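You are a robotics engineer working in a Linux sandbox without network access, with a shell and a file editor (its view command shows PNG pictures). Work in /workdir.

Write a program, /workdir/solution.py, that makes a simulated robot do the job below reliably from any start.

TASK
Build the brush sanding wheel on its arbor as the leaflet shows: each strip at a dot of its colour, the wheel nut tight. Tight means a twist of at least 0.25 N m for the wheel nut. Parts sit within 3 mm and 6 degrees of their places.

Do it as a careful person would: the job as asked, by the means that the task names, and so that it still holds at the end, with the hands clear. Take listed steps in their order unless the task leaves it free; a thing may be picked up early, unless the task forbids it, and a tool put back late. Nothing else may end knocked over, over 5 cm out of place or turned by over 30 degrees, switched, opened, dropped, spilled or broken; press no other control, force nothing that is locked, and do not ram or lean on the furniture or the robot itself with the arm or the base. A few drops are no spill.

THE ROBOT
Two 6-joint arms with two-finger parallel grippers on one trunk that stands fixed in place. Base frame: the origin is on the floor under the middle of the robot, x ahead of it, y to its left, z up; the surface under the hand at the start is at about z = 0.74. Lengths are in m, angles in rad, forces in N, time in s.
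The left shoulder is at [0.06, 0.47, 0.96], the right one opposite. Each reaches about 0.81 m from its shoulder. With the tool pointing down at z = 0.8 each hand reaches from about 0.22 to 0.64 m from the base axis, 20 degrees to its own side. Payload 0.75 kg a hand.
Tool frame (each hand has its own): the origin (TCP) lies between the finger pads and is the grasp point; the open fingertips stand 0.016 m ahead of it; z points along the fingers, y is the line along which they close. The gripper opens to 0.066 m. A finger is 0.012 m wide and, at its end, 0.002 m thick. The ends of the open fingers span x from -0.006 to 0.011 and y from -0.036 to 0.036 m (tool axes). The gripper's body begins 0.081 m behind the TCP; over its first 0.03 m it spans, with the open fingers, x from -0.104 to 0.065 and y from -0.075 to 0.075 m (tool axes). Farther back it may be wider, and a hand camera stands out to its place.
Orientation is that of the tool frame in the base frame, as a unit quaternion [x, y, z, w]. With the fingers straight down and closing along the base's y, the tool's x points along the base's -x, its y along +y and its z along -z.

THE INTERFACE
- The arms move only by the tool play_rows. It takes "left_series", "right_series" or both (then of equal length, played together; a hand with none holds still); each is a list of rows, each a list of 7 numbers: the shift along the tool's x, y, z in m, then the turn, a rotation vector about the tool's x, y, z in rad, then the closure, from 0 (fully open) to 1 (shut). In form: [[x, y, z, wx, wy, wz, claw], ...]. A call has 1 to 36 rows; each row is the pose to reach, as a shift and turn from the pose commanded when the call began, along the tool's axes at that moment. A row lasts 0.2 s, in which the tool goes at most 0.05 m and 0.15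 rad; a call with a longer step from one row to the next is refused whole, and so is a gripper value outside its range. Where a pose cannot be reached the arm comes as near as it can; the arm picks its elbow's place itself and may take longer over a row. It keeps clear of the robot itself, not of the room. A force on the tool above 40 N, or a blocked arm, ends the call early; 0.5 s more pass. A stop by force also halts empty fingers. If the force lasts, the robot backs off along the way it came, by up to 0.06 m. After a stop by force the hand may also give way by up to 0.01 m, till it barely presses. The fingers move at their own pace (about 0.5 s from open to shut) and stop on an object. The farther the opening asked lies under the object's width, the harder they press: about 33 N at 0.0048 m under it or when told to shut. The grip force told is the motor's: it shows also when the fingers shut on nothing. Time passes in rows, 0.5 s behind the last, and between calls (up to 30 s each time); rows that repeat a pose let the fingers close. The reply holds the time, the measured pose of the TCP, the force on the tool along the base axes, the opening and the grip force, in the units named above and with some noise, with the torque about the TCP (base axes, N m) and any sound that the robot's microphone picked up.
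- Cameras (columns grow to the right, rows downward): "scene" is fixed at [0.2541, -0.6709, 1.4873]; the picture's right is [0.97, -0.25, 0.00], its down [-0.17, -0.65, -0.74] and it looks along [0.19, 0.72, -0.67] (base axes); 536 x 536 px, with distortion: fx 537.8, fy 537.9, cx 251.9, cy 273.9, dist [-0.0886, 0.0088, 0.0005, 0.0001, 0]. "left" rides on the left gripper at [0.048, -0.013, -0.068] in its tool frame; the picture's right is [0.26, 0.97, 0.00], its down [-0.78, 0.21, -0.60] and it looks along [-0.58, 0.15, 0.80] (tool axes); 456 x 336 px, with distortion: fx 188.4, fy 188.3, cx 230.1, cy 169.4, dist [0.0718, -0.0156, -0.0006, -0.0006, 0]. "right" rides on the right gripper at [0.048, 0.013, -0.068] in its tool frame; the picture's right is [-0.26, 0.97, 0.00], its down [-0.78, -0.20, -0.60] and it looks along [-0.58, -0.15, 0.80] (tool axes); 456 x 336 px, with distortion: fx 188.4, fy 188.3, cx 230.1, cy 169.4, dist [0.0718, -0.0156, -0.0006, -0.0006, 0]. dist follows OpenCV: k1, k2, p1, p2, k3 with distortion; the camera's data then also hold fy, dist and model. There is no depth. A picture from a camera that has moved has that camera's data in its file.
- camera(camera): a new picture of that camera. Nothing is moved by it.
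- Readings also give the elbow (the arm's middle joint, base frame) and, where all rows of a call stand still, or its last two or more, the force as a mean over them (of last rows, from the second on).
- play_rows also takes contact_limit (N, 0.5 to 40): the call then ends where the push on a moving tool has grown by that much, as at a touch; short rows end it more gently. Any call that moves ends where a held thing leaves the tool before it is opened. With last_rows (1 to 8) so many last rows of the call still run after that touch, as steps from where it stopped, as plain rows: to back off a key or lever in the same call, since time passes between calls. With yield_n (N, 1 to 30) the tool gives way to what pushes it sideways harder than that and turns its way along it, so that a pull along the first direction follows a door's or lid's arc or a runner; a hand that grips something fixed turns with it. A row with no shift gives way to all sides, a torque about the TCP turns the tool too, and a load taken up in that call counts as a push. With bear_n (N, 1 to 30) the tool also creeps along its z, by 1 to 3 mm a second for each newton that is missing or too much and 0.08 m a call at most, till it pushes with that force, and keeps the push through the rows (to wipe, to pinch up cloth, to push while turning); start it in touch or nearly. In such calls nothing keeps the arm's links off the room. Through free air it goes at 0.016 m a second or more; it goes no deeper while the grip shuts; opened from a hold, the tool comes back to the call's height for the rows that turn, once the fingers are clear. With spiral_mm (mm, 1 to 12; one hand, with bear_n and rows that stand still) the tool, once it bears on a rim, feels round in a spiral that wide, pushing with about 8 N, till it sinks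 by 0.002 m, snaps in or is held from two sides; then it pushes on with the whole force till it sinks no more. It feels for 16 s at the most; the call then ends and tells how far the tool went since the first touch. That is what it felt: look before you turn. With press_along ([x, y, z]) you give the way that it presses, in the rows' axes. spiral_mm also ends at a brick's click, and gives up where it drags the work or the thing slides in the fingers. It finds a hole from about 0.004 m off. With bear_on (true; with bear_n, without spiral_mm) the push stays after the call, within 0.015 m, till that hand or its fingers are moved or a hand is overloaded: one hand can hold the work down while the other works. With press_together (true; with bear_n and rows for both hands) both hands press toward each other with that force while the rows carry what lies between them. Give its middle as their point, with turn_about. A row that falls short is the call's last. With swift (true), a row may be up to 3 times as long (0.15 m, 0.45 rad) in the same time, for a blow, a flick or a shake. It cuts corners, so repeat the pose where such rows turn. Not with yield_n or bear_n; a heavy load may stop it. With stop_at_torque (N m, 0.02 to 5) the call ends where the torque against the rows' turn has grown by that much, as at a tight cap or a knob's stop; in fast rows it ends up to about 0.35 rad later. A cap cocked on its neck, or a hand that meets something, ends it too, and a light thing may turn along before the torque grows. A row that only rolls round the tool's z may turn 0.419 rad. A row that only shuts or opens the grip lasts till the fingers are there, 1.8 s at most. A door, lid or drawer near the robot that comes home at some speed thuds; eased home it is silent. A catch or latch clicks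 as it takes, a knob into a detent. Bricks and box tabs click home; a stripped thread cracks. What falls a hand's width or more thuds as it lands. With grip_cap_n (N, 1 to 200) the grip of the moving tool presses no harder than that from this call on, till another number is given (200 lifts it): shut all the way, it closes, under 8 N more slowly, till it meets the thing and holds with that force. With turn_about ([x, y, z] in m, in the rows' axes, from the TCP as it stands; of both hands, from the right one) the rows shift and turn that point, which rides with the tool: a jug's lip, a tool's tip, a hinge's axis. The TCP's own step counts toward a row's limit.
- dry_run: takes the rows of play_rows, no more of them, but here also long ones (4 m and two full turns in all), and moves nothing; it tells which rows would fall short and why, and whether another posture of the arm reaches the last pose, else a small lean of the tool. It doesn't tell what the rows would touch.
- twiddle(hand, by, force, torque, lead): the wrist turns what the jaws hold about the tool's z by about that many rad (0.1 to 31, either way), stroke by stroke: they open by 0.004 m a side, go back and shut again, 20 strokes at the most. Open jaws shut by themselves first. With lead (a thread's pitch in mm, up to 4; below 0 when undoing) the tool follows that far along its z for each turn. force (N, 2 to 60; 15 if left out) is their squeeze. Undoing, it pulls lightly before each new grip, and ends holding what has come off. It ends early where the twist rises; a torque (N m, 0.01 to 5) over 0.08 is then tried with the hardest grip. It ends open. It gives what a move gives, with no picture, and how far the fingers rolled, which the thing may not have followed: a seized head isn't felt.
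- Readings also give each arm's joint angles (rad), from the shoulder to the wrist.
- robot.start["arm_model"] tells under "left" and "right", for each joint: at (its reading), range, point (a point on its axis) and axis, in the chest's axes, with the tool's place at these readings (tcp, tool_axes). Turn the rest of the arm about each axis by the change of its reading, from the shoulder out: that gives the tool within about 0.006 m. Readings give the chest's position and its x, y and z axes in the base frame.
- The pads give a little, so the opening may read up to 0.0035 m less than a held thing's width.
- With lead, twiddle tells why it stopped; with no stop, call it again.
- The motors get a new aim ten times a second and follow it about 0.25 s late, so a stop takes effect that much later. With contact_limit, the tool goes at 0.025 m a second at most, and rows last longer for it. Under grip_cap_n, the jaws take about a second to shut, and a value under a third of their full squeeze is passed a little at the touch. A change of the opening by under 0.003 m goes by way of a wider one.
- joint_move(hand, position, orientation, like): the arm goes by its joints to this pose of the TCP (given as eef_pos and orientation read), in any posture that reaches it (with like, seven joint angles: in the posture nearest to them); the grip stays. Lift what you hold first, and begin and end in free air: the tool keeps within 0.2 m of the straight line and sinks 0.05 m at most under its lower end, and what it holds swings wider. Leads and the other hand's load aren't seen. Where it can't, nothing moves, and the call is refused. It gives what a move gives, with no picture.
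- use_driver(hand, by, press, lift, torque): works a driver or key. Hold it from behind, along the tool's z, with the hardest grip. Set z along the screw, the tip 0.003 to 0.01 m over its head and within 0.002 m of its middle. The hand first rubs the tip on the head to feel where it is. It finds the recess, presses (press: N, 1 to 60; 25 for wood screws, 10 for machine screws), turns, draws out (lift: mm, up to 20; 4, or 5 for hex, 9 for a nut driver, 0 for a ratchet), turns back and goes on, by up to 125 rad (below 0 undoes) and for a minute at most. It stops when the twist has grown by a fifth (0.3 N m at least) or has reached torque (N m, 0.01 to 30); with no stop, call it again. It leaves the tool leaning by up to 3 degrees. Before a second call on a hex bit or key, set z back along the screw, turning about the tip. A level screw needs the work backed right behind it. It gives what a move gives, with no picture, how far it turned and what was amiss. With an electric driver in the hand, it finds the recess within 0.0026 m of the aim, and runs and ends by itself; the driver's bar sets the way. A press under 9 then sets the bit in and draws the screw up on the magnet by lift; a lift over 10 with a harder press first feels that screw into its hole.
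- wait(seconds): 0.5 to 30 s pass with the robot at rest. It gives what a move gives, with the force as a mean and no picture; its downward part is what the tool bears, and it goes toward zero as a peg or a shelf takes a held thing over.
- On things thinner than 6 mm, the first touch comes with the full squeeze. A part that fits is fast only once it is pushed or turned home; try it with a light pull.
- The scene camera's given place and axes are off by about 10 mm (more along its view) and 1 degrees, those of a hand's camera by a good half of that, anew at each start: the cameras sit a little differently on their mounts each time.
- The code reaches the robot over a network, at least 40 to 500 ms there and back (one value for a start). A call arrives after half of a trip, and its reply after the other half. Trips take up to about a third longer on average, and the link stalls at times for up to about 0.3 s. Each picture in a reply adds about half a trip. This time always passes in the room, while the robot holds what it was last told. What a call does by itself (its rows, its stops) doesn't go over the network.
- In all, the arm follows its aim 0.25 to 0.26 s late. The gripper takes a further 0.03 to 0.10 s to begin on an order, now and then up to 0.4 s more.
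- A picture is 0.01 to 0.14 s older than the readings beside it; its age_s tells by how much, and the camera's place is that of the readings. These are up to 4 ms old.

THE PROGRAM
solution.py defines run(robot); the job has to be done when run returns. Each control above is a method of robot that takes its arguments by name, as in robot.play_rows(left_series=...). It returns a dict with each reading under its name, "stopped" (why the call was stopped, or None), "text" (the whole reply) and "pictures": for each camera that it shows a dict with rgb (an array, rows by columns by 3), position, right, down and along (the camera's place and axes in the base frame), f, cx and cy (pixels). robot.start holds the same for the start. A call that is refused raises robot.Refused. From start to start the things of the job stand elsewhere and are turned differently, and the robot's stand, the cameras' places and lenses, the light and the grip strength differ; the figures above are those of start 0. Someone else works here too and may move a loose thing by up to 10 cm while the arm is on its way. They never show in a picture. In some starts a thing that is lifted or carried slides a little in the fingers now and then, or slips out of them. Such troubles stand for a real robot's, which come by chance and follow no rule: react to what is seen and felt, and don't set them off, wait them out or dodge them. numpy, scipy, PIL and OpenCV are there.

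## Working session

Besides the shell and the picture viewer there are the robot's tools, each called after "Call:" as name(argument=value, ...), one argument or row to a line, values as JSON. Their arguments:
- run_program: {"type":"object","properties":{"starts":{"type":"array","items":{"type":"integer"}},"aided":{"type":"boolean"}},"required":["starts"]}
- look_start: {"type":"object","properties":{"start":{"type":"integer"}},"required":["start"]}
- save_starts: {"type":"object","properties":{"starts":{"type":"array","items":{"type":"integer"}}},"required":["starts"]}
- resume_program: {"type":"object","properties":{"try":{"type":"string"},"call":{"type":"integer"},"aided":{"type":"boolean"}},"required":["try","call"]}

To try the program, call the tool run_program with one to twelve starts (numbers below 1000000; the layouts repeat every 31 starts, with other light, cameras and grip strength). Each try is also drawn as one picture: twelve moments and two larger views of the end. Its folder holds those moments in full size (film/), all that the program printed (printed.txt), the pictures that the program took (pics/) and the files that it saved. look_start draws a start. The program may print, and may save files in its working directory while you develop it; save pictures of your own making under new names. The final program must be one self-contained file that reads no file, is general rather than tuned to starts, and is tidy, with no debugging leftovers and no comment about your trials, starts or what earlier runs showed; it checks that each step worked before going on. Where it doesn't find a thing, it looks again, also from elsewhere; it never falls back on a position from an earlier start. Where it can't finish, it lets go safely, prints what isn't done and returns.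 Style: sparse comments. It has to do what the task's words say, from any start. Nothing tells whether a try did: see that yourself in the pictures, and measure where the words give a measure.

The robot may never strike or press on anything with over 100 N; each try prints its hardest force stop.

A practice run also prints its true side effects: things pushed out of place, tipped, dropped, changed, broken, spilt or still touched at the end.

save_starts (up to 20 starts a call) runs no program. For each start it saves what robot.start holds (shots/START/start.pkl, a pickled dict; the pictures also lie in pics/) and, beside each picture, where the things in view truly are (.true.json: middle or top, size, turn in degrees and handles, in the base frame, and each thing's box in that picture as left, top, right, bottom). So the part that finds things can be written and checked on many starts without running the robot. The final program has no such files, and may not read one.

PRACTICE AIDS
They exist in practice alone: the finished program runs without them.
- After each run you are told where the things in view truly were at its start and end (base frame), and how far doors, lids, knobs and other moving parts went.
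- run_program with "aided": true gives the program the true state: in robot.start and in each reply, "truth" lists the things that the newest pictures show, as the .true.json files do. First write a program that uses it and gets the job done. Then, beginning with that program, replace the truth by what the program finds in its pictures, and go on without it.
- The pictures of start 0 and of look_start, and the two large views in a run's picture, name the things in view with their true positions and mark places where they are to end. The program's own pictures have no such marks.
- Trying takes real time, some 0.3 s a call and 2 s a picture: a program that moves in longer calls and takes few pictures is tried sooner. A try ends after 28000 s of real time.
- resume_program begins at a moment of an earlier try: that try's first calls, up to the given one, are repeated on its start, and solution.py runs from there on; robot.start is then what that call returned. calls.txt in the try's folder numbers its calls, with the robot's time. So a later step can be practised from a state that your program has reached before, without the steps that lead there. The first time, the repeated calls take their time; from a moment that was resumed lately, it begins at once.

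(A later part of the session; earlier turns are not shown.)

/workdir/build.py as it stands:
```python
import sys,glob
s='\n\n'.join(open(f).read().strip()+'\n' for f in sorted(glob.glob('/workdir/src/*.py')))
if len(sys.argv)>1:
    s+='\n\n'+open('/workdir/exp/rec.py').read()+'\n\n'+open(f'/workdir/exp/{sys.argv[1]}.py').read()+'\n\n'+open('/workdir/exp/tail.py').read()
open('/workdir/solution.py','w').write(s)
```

```bash
cd /workdir && cat src/h_job.py src/i_run.py exp/rec.py exp/full.py exp/tail.py
```

```text
# ---------------------------------------------------------------- the job

STRIP_DEPTH = 0.025
PITCH, TIGHT, JUST_TIGHT = 1.5 * MM, 0.45, 0.3
PECKS = np.array([(0, 0), (0, 0), (1, 0), (-1, 0), (0, 1), (0, -1), (0, 0), (0, 0)])


class Job(Handler):
    """The steps of the leaflet."""

    def insist(self, step, thing):
        """Does a step with a thing, and starts over after whatever goes wrong."""
        for _ in range(8):
            try:
                self.free_hands()
                return step(thing)
            except Failed as trouble:
                print(f"Trying again: {trouble}.")
                thing.lose()
        raise Failed(f"the {thing.kind.name} could not be fitted")

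    def attempt(self, thing, put, is_home):
        """Fits one part, and goes on only when it is seen in its place."""
        def fit(thing):
            if thing.goal is None or not is_home(thing):
                thing.goal = None
                put(thing)
                if not is_home(thing):
                    thing.goal = None
                    raise Lost(f"the {thing.kind.name} is not in its place")
            thing.T, thing.fitted = thing.goal, True

        self.insist(fit, thing)

    def free_hands(self):
        for arm in self.arms:
            if arm.load:
                self.put_aside(arm)

    def sunk(self, arm, mouth):
        return mouth[2, 3] - (arm.T @ arm.load.held)[2, 3]

    def enter(self, arm, mouth, tolerance, gently=False):
        """Lowers the held thing's foot into a close fit; tells whether it went in."""
        held = arm.load.held
        goal = mouth @ inv(held)
        arm.reach(shift(z=0.004) @ goal, shift(z=0.01) @ goal, tolerance, 4, held[:3, 3])
        first, second = (-0.0045, -0.0095) if gently else (-0.008, -0.014)
        arm.press_on(shift(z=0.004) @ goal, shift(z=first) @ goal)
        if (0.002 if gently else -1) < self.sunk(arm, mouth) < 0.006:
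            arm.press_on(shift(z=first) @ goal, shift(z=second) @ goal)
        return self.sunk(arm, mouth) >= min(0.006, 0.7 * (mouth[2, 3] - arm.load.goal[2, 3]))

    def close_look(self, arm, target, bearing=None, slant=0.7):
        """A picture from where the hand is, if that shows the target well, else from a better place."""
        if arm and arm.shows(target, arm.T) > 0 and bearing is None:
            return arm.look()
        return self.look_at(target, 0.15, None, bearing, slant)

    # ---- collar, flanges and hub

    def slide_on(self, thing):
        seat = self.plate @ shift(z=self.stack)
        arm, grasp, seat = self.fetch(thing, [seat], STUD_TOP - self.stack + 0.025)
        mouth = shift(z=HEX_TOP - self.stack) @ seat
        self.carry(arm, shift(z=STUD_TOP - HEX_TOP + 0.008) @ mouth)
        thing.goal = seat
        for peck in PECKS:
            self.check_square(arm)
            arm.line(shift(z=0.012) @ mouth @ inv(thing.held), 0.004)
            if self.enter(arm, mouth @ shift(*peck * MM), 0.7 * MM, thing.kind.round):
                break
            self.carry(arm, shift(z=0.008) @ mouth)
        else:
            raise Failed(f"the {thing.kind.name} does not go onto the arbor")
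        with contextlib.suppress(Stopped):
            arm.line(shift(z=-0.003) @ seat @ inv(thing.held), 0.004)
        self.let_go(arm, grasp.opening)

    def is_seated(self, thing):
        """Whether the ring or hub is seen lying on the stack."""
        top = thing.goal[:3, 3] + thing.kind.block.top * UP
        for bearing in (None, 0.75 * np.pi, 1.25 * np.pi):
            view = self.close_look(self.working, top, bearing)
            fit = sight(view, thing.kind, thing.goal, [0.003] * 3 + [0.04, 0.04, 0.02], 0.005, count=2)
            off = (inv(thing.goal) @ fit.world)[:3, 3]
            if fit.score > 0.42 and np.hypot(*off[:2]) < 0.003 and -0.003 < off[2] < 0.0015 and tilt_of(fit.world) < 0.06:
                return True
        return False

    def stack_up(self, kind):
        things = self.loose(kind)
        thing = min(things, key=lambda t: np.inf if t.T is None else self.hold_costs(t, [t.T], 0.04)[0].min())
        self.attempt(thing, self.slide_on, self.is_seated)
        self.stack += kind.block.top
        return thing

    def keep_handy(self, thing):
        """Stands a part aside if the full wheel would keep the hands from it."""
        wheel = Block(self.plate, HEX_TOP, 0.088, bottom=0.03)
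        if thing.T is None:
            self.search(thing)
        if self.hold_costs(thing, [thing.T], 0.04, added=[wheel])[0].min() > 3:
            self.move_aside(thing, wheel)

    # ---- strips

    def see_wheel(self, view, hub, guess=None):
        """The hub's pose as this picture has it, or None."""
        if view.arm.load:
            view.blockers.append((view.arm.mount @ view.arm.load.held, view.arm.load.kind.shape.solids))
        if guess is None:
            fit = sight(view, WHEEL, hub.T, [0.003, 0.003, 0.002, 0.015, 0.015, 0.04], 0.003)
        else:
            fit = sight(view, WHEEL, guess, [0.0007] * 3 + [0.005, 0.005, 0.015])
        return fit.world if fit.score > 0.6 else guess

    def wheel_from_above(self, arm, hub, mouth):
        """With the strip held over the wheel, moves aside till the hub's top is well in view, and sights it."""
        top, over = apply(hub.T, level(circle(SLOT_RADIUS, 12), STRIP_HEIGHT)), shift(z=0.032) @ mouth
        tool = over @ inv(arm.load.held)
        moves = [shift(*far * heading(bearing_of(-tool[:3, 2])) + aside * mouth[:3, 0] + up * UP)
                 for far in np.arange(-0.02, 0.08, 0.01) for aside in (0, 0.015, 0.03) for up in (0, 0.015)]
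        move = max(moves, key=lambda M: min(arm.shows(top, M @ tool), 0.85) - 5 * np.linalg.norm(M[:3, 3]) - (arm.slack(M @ tool) < 0.03))
        self.carry(arm, move @ over)
        wheel = self.see_wheel(self.check_hold(arm), hub)
        arm.line(over @ inv(arm.load.held), 0.008)
        return hub.T if wheel is None else wheel

    def is_caught(self, arm, T):
        """A light pull away from the hub tells a strip in its slot from one beside it."""
        goal = T @ inv(arm.load.held)
        before = arm.T @ arm.load.held
        with contextlib.suppress(Stopped):
            arm.line(shift(*0.008 * T[:3, 0]) @ goal, 0.001)
        moved = (arm.T @ arm.load.held - before)[:3, 3] @ T[:3, 0]
        arm.line(goal, 0.002)
        return moved < 0.0045

    def slot_in(self, strip, hub, slot):
        place = turn(slot * np.pi / 6) @ shift(SLOT_RADIUS, 0, STRIP_HEIGHT)
        arm, grasp, _ = self.fetch(strip, [hub.T @ place @ shift(z=-STRIP_DEPTH)], STRIP_DEPTH + 0.045)
        strip.goal = hub.T @ place @ shift(z=-STRIP_HEIGHT)
        for n, peck in enumerate(PECKS):
            if n % 2 == 0:
                wheel = self.wheel_from_above(arm, hub, hub.T @ place)
                arm.line(shift(z=0.015) @ wheel @ place @ inv(strip.held), 0.004)
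            self.carry(arm, shift(z=0.008) @ wheel @ place)
            wheel = self.see_wheel(self.check_hold(arm), hub, wheel)
            if self.enter(arm, wheel @ place @ shift(*peck * MM), 0.7 * MM):
                deep = wheel @ place @ shift(z=-STRIP_DEPTH)
                arm.line(deep @ inv(strip.held), 0.003)
                if self.sunk(arm, deep) > -0.01 and (grasp.width > 0.012 or self.is_caught(arm, deep)):
                    self.let_go(arm, grasp.opening)
                    return
            arm.line(shift(z=0.012) @ wheel @ place @ inv(strip.held), 0.004)
        raise Failed(f"the {strip.kind.name} does not go into its slot")

    def slot_state(self, strip, hub):
        """Whether the strip's colour shows in its slot, and whether it shows beside it, as when the strip stands proud."""
        colour = strip.kind.spots[0][2]
        place = turn(np.round(yaw_of(inv(hub.T) @ strip.goal) / (np.pi / 6)) * np.pi / 6) @ shift(SLOT_RADIUS, 0, STRIP_HEIGHT)
        points = apply(place, level([(0, -1), (0, 1), (-0.8, 0), (1, 0), (0, 5.7), (0, -5.7), (5, 4.8), (5, -4.8)], 0) * MM)
        for swing in (None, 1, -1, 0.5, -0.5):
            bearing = None if swing is None else np.pi + wrap(yaw_of(strip.goal) + np.pi / 2, np.pi) * swing
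            view = self.close_look(self.working, apply(hub.T, points[0]), bearing)
            wheel = self.see_wheel(view, hub)
            if wheel is not None:
                P, eye = apply(inv(view.T) @ wheel, points), (inv(wheel) @ view.T)[:3, 3]
                slant = apply(inv(place), eye)
                if view.sees(P).all() and not hidden(points, eye, WHEEL.shape.solids).any() and abs(slant[1]) > 0.25 * slant[2]:
                    shows = colour(view.sample(view.soft, view.project(P)) / view.white)
                    return shows[:4].sum() >= 3, shows[4:].sum() >= 1
        raise Failed("a slot of the hub cannot be seen")

    def push_home(self, strip):
        """Presses a strip that stands proud down with the shut fingertips."""
        touches = [Grasp(np.array([0.012, 0, STRIP_HEIGHT + 0.002]), toward, lean, 0.0)
                   for toward in np.arange(0, 360, 30) * DEG for lean in np.arange(15, 50, 10) * DEG]
        cost = self.hold_costs(strip, [strip.goal], 0.06, touches)[0][0]
        a, g = np.unravel_index(cost.argmin(), cost.shape)
        if not np.isfinite(cost[a, g]):
            raise Failed("no finger gets to the strip")
        arm, goal = self.arms[a], strip.goal @ touches[g].T
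        self.travel(arm, shift(z=0.055) @ goal, 0.001)
        arm.line(shift(z=-0.008) @ goal, 0.002)
        arm.line(shift(z=0.03) @ goal)
        arm.grip(OPEN)

    def is_slotted(self, strip, hub):
        for _ in range(3):
            filled, proud = self.slot_state(strip, hub)
            if not (filled and proud):
                return filled
            self.push_home(strip)
        raise Failed(f"a {strip.kind.name} sticks in its slot")

    def next_strip(self, kind, hub, slots):
        """The strip and slot to do next, paired so that few strips need a change of hold."""
        strips = [strip for strip in self.loose(kind) if strip.T is not None]
        if not strips:
            return self.loose(kind)[0], slots[0]
        places = [hub.T @ turn(slot * np.pi / 6) @ shift(SLOT_RADIUS, 0, STRIP_HEIGHT - STRIP_DEPTH) for slot in slots]
        put = self.hold_costs(strips[0], places, STRIP_DEPTH + 0.045, kind.grasps)[0].clip(0, 50)
        pick = np.array([self.hold_costs(strip, [strip.T], 0.04, kind.grasps)[0] for strip in strips]).clip(0, 50)
        cost = np.minimum((pick + put).min((2, 3)), pick.min((2, 3)) + put.min((1, 2)) + 1.5 * REGRASP_COST)
        i, j = min(zip(*linear_sum_assignment(cost)), key=lambda pair: pick[pair[0]].min() + 3 * strips[pair[0]].T[0, 3])
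        return strips[i], slots[j]

    def fill(self, kind, hub, slots):
        while slots:
            strip, slot = self.next_strip(kind, hub, slots)
            self.attempt(strip, lambda s: self.slot_in(s, hub, slot), lambda s: self.is_slotted(s, hub))
            slots.remove(slot)

    # ---- the nut

    def sweep(self, arm, hold, most):
        """First and last turn about the arbor of a clockwise stroke that the hand can make in this hold."""
        axis = shift(*self.plate[:3, 3])
        turns = bearing_of(arm.shoulder - axis[:3, 3]) - bearing_of(-hold[:3, 2]) + np.arange(-72, 73, 2) * DEG
        poses = np.array([axis @ turn(a) @ hold for a in turns])
        ok = (arm.slack(poses) > 0.06) & (arm.slack(shift(z=0.02) @ poses) > 0.04)
        ok &= room(*hand_points(OPEN), poses, [self.leaflet]) > 0.01
        spans = [list(group) for good, group in itertools.groupby(range(len(turns)), ok.__getitem__) if good]
        span = max(spans, key=len, default=[len(turns) // 2])
        spare = max(turns[span[-1]] - turns[span[0]] - most, 0) / 2
        return turns[span[-1]] - spare, turns[span[0]] + spare

    def swing(self, arm, hold, first, last, step, sink=0.0, **options):
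        turns = np.linspace(0, 1, int(abs(first - last) / step) + 2)[1:]
        axis = shift(*self.plate[:3, 3])
        arm.follow(list(arm.inverse(np.array([axis @ shift(z=-sink * t) @ turn(first + (last - first) * t) @ hold for t in turns]))),
                   **options)

    def stroke(self, arm, hold, first, last, torque=TIGHT):
        """Turns the pinched nut clockwise; tells whether the twist stopped it."""
        try:
            self.swing(arm, hold, first, last, 0.075, (first - last) / (2 * np.pi) * PITCH, stop_at_torque=torque)
        except Stopped as stop:
            return "torque" in str(stop)
        return False

    def swing_back(self, arm, hold, first):
        now = first - wrap(first + bearing_of(-hold[:3, 2]) - bearing_of(-arm.T[:3, 2]) - 1) - 1
        self.swing(arm, hold, now, first, 0.12)

    def start_nut(self, nut):
        top = shift(*self.plate[:3, 3]) @ shift(z=STUD_TOP)
        arm, _, _ = self.fetch(nut, [top, top @ turn(18 * DEG)], 0.03)
        nut.goal = shift(z=self.stack - STUD_TOP) @ top
        for peck in PECKS:
            self.carry(arm, shift(z=0.016) @ top @ turn(self.sweep(arm, shift(z=STUD_TOP) @ inv(nut.held), 1.0)[0]))
            self.check_square(arm)
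            hold = shift(z=STUD_TOP - 0.008) @ inv(nut.held)
            first, last = self.sweep(arm, hold, 1.0)
            goal = top @ shift(*1.5 * MM * peck) @ turn(first) @ inv(nut.held)
            arm.reach(shift(z=0.005) @ goal, shift(z=0.011) @ goal, 0.8 * MM, 5, nut.held[:3, 3])
            arm.press_on(shift(z=0.005) @ goal, shift(z=-0.008) @ goal)
            pressed = self.sunk(arm, top)
            self.stroke(arm, hold, first, last)
            if max(pressed, self.sunk(arm, top)) > 2.5 * MM:
                return self.let_go(arm, OPEN)
            self.swing_back(arm, shift(z=0.004) @ hold, first)
            if not self.lift_out(arm):
                return self.let_go(arm, OPEN)
        raise Failed("the wheel nut does not go onto the stud")

    def screw_down(self, nut):
        """Turns a nut that sits on the stud till it is tight; tells whether it was there."""
        axis, span = self.plate[:3, 3], (self.stack - 0.006, STUD_TOP + 0.004)
        for bearing in (None, 0.8 * np.pi, 1.2 * np.pi):
            height = nut_height(self.close_look(self.working, axis + (STUD_TOP + 0.01) * UP, bearing, 1.0), axis, span, 0.04)
            if height is not None:
                break
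        else:
            return False
        pinches = [Grasp(np.array([-0.006, 0, 0.011]), 0, lean * DEG, 0.043).T for lean in (30, 35, 40, 45)]
        arm, pinch = max(itertools.product(self.arms, pinches), key=lambda o: -np.diff(self.sweep(o[0], shift(z=height) @ o[1], np.pi))[0])
        first, last = self.sweep(arm, shift(z=height) @ pinch, 2.2)
        start = shift(*axis) @ shift(z=height) @ turn(first) @ pinch
        self.travel(arm, start @ shift(z=-STAND_OFF), OPEN)
        arm.line(start, 0.005)
        stops, mark, turned = 0, height, 0.0
        while stops < 2 and turned < 8 * np.pi:
            hold = shift(z=height) @ pinch
            if not 0.038 < arm.grip(0) < 0.05:
                self.let_go(arm, OPEN)
                raise Lost("the grip missed the nut")
            stopped = self.stroke(arm, shift(z=-0.003) @ hold, first, last, TIGHT if turned < 5 * np.pi else JUST_TIGHT)
            arm.grip(0.05, OPEN)
            self.swing_back(arm, hold, first)
            height = (height + 3 * (nut_height(arm.look(), axis, span, 0.025) or height)) / 4
            stops = stops + 1 if stopped and height < self.stack + 2 * MM else 0
            mark, turned = (height, 0.0) if height < mark - MM else (mark, turned + first - last)
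        arm.line(arm.T @ shift(z=-STAND_OFF), 0.01)
        if stops < 2:
            raise Failed("the wheel nut does not run down the thread" if height > self.stack + 2 * MM else
                         "the wheel nut does not get tight")
        return True

    def build(self):
        self.begin()
        self.take_stock()
        self.stack_up(COLLAR)
        self.stack_up(FLANGE)
        for thing in self.loose(FLANGE, NUT):
            self.insist(self.keep_handy, thing)
        hub = self.stack_up(HUB)
        hub.T = self.plate @ shift(z=self.stack - STRIP_HEIGHT)
        self.fill(COARSE, hub, [1, 3, 5, 7, 9, 11])
        self.fill(FINE, hub, [0, 2, 4, 6, 8, 10])
        self.stack_up(FLANGE)
        self.attempt(self.loose(NUT)[0], self.start_nut, self.screw_down)
        self.park()

    def give_up(self):
        """Puts down what a hand holds, and takes the hands away."""
        with contextlib.suppress(Failed, self.robot.Refused):
            self.free_hands()
        with contextlib.suppress(Failed, self.robot.Refused):
            for arm in self.arms:
                if arm.load or arm.width < OPEN - 0.004:
                    self.let_go(arm, OPEN)
            self.park()
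def run(robot):
    job = Job(robot)
    try:
        job.build()
        print("The wheel is built and its nut is tight.")
    except (Failed, robot.Refused) as trouble:
        job.give_up()
        left = [thing.kind.name for thing in job.things if thing.kind is not RACK and not thing.fitted]
        print(f"Not finished: {trouble}. Still to be fitted: {', '.join(left) or 'everything'}.")
import pickle as _pk, time as _time, traceback as _tb, functools as _ft
np.set_printoptions(linewidth=200,suppress=True,precision=1)
_out=open('out.txt','w',buffering=1); _R=[None]
def say(*a): _out.write(' '.join(map(str,a))+'\n')
class Rec:
    def __init__(s,r): s.r=r; s.start=r.start; s.Refused=r.Refused; s.log=[]; s.pics=[]; s.tag=''; s.last=r.start; s.extra={'fits':[],'start':r.start}; s.n0=0; _R[0]=s
    def __getattr__(s,n):
        def f(**kw):
            rep=getattr(s.r,n)(**kw)
            if n=='camera':
                p=rep['pictures'][kw['camera']]
                s.pics.append(dict(p,tag=s.tag,cam=kw['camera'],call=s.n0+len(s.log)+1,truth=rep.get('truth'),state={k:v for k,v in s.last.items() if k not in('pictures','text','truth','arm_model')}))
            else: s.last=rep
            s.log.append((n,kw,{k:v for k,v in rep.items() if k not in('pictures','truth')},s.tag))
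            return rep
        return f
    def save(s): _pk.dump({'log':s.log,'pics':s.pics,'extra':s.extra},open('log.pkl','wb'))
_KINDS={k.name:k for k in (COLLAR,FLANGE,HUB,NUT,COARSE,FINE,RACK,WHEEL)}
def _enc(o,job):
    if isinstance(o,Kind): return ('K',o.name)
    if isinstance(o,Thing): return ('T',job.things.index(o))
    if isinstance(o,Arm): return ('A',job.arms.index(o))
    if isinstance(o,Block): return ('B',dict(o.__dict__))
    if isinstance(o,Grasp): return ('G',dict(o.__dict__))
    if isinstance(o,list): return ('L',[_enc(x,job) for x in o])
    return ('V',o)
def _dec(e,job):
    k,v=e
    if k=='K': return _KINDS[v]
    if k=='T': return job.things[v]
    if k=='A': return job.arms[v]
    if k=='B': b=Block.__new__(Block); b.__dict__.update(v); return b
    if k=='G': b=Grasp.__new__(Grasp); b.__dict__.update(v); return b
    if k=='L': return [_dec(x,job) for x in v]
    return v
def checkpoint(job,name):
    r=_R[0]; E=lambda o,skip=():{k:_enc(v,job) for k,v in o.__dict__.items() if k not in skip+('robot','reply','sightings')}
    st=dict(job=E(job,('arms','things')),arms=[E(a) for a in job.arms],things=[E(t) for t in job.things],call=r.n0+len(r.log),t=r.last['t'],q=r.last['left_joint angles']+r.last['right_joint angles'])
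    r.extra.setdefault('cp',{})[name]=st; r.extra.update(plate=job.plate,offsets=[a.offsets for a in job.arms],mounts=[a.mount for a in job.arms],given=[a.given_mount for a in job.arms])
    say('== checkpoint',name,'call',st['call'],'t',st['t'])
def restore(r,run,name):
    st=_pk.load(open(f'/workdir/runs/{run}/log.pkl','rb'))['extra']['cp'][name]
    job=Job.__new__(Job); job.robot=r; job.arms=[Arm.__new__(Arm) for _ in st['arms']]; job.things=[Thing(None) for _ in st['things']]
    for o,d in [(job,st['job'])]+list(zip(job.arms,st['arms']))+list(zip(job.things,st['things'])): o.__dict__.update({k:_dec(v,job) for k,v in d.items()})
    for a in job.arms: a.robot=r
    r.n0=st['call']; rep=r.wait(seconds=0.5)
    say('restored',st['t'],rep['t'],np.abs(np.array(rep['left_joint angles']+rep['right_joint angles'])-st['q']).max())
    for a in job.arms: a.take(rep)
    return job
def _short(v):
    if isinstance(v,Thing): return v.kind.name
    if isinstance(v,Kind): return v.name
    if isinstance(v,Arm): return v.side
    if isinstance(v,Grasp): return 'g(%d,%d)'%(np.arctan2(-v.T[1,2],-v.T[0,2])/DEG,round(np.arccos(-v.T[2,2])/DEG))
    if isinstance(v,np.ndarray) and v.shape==(4,4): return '[%.1f %.1f %.1f %.0f]'%(*v[:3,3]*1000,yaw_of(v)/DEG)
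    if isinstance(v,(bool,np.bool_,int,np.integer,str)) or v is None: return str(v)
    if isinstance(v,(float,np.floating)): return '%.4g'%v
    if isinstance(v,tuple): return '('+' '.join(map(_short,v))+')'
    return '.'
_depth=[0]
def trace(cls,*names):
    for n in names:
        def w(f,n):
            def g(self,*a,**k):
                r=_R[0]; old=r.tag; r.tag=n; say(' '*_depth[0]+f'>{n}',*map(_short,a),f"@{r.n0+len(r.log)} t{r.last['t']:.0f}"); _depth[0]+=1
                try:
                    res=f(self,*a,**k)
                    if _short(res) not in('None','.'): say(' '*_depth[0]+'=',_short(res))
                    return res
                except Exception as e: say(' '*_depth[0]+'!',type(e).__name__,e); raise
                finally: _depth[0]-=1; r.tag=old
            return g
        if hasattr(cls,n): setattr(cls,n,w(getattr(cls,n),n))
_sight=sight; _quiet=[0]
def sight(view,kind,guess,*a,**k):
    f=_sight(view,kind,guess,*a,**k)
    if not _quiet[0]:
        _R[0].extra['fits'].append((view.n,kind.name,inv(view.T)@guess,f.T,f.score))
        if _R[0].tag=='check_hold': return f
        say(' '*_depth[0]+f'see#{view.n}',kind.name,'%.2f'%f.score,f.count,to_vec(inv(guess)@f.world)*1000)
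    return f
def _hush(f):
    def g(*a,**k):
        _quiet[0]+=1
        try: return f(*a,**k)
        finally: _quiet[0]-=1
    return g
for _n in ('find_round','find_racks','confirm'):
    if _n in globals(): globals()[_n]=_hush(globals()[_n])
_look=Arm.look
def _l(s): v=_look(s); v.n=len(_R[0].pics)-1; return v
Arm.look=_l
_learn=Arm.learn
def _le(s,T,g):
    p=s.load.held[:3,3] if s.load else np.zeros(3)
    if g>0.3: say(' '*_depth[0]+'miss',(apply(s.T,p)-apply(T,p))*1000)
    _learn(s,T,g)
Arm.learn=_le
_ch=Job.check_hold
def _c(s,arm):
    h=arm.load.held; n=len(_R[0].extra['fits'])
    try: return _ch(s,arm)
    finally:
        F=_R[0].extra['fits'][n:]
        if arm.load: say(' '*_depth[0]+'held#%d'%F[0][0],len(F),'best %.2f'%max(f[4] for f in F),to_vec(inv(h)@arm.load.held)*1000)
Job.check_hold=_c
_sp=Job.spot
def _s(s,v,t):
    r=_sp(s,v,t); say(' '*_depth[0]+'spotted',len(v),t.T is not None and (apply(t.T,t.kind.middle)*1000,'up',t.T[2,:3]*10,'x',t.T[:3,0]*10)); return r
Job.spot=_s
trace(Arm,'regain')
trace(Job,'attempt','route','pick','set_down','check_hold','enter','sunk','slide_on','slot_in','is_caught','slot_state','is_seated','push_home','start_nut','screw_down','stroke','search','spot','put_aside','make_room','move_aside','lift_out')
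_att=Job.attempt
def _a(s,t,*a):
    _att(s,t,*a); checkpoint(s,t.kind.name[0]+str(sum(x.fitted for x in s.things)))
Job.attempt=_a
_ts=Job.take_stock
def _t(s):
    _ts(s); checkpoint(s,'stock')
    for t in s.things:
        if t.rack is None: say(t.kind.name,_short(t.T))
    say('plate',_short(s.plate),[a.offsets*1000 for a in s.arms])
Job.take_stock=_t
_nh=nut_height
def nut_height(*a):
    h=_nh(*a); say(' '*_depth[0]+'nut height',h and round(h*1000,1)); return h
print=lambda *a: say('PRINT',*a)
_run=run
def experiment(r): _run(r)
def run(robot):
    r=Rec(robot); t0=_time.time(); c0=_time.process_time()
    try: experiment(r)
    except Exception: say(_tb.format_exc()); __import__('builtins').print(_tb.format_exc()[-100:])
    finally: say('real',round(_time.time()-t0),'cpu',round(_time.process_time()-c0),'robot',r.last['t']); r.save()
```

```bash
cd /workdir && python3 build.py full && python3 -c "import ast;ast.parse(open('solution.py').read())" && rm -rf src_021 && cp -r src src_021 && cat summ.py mv.py
```

```text
import sys,re,glob
for d in sorted(sum((glob.glob(f'/workdir/runs/{a}') for a in sys.argv[1:]),[])):
    L=open(d+'/out.txt').read().split('\n'); cur=['##'+d.split('/')[-1]]; n=0
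    for i,l in enumerate(L):
        s=l.strip(); nx=L[i+1].strip() if i+1<len(L) else ''
        if s.startswith('>route'):
            m=re.match(r'= \((\S+) (\w)\w+ g\((.*?)\) \[.*?\] \[(.*?)\] (\w+)',nx)
            if m and (float(m[1])>5.7 or m[3].split(',')[0] in('180','-180')): cur.append('%s%s:%.1f'%(m[2],m[3],float(m[1])))
            elif m and m[5]=='None': cur.append('~')
        if s.startswith('>enter'): n+=1
        if s.startswith('>is_caught') and 'False' in nx: cur.append('NOTCAUGHT')
        for k in ('push_home','make_room','put_aside','search'):
            if s.startswith('>'+k): cur.append(k.upper())
        if s.startswith('PRINT'): cur.append('\n   L%d %s'%(i+1,s[20:130]))
        if s.startswith('== checkpoint'): cur.append(s.split()[2]+('(E%d)'%n if n>1 else '')); n=0
        if re.match(r'\S*(Error|Failed|Refused|Exception)',l): cur.append('\n   '+l[:150])
    print(*cur,'|',L[-2])
# things that changed place between pictures while not held
from pk import *
for d in sorted(sum((glob.glob(f'/workdir/runs/{a}') for a in sys.argv[1:]),[])):
    L=pickle.load(open(d+'/log.pkl','rb')); known=[dict(t) for t in truths(L['extra']['start'])]; out=[]
    for n,p in enumerate(L['pics']):
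        for t in truths(p) or []:
            c=np.array(t['centre']); same=[k for k in known if k['name']==t['name']]
            if any(np.linalg.norm(c-k['centre'])<0.004 for k in same): continue
            known.append(dict(t))
            tcp=np.array(p['state'][p['cam']+'_eef_pos']); w=p['state'][p['cam']+'_gripper_width']; f=p['state'][p['cam']+'_finger_force']
            if f>5 and np.linalg.norm(c-tcp)<0.06 or c[2]>0.76 and np.hypot(*(c[:2]-L['extra']['plate'][:2,3]))<0.06 and t['tilt']<6: continue
            if 'strip' in t['name'] and t['tilt']<3 and abs(c[2]-0.77)<0.002: continue
            out.append(f"   pic{n} call{p['call']} {p['tag']} {t['name']} {t['centre']} tilt {t['tilt']} yaw {t['yaw']}")
    print(d.split('/')[-1]); print('\n'.join(out[:8]))
```

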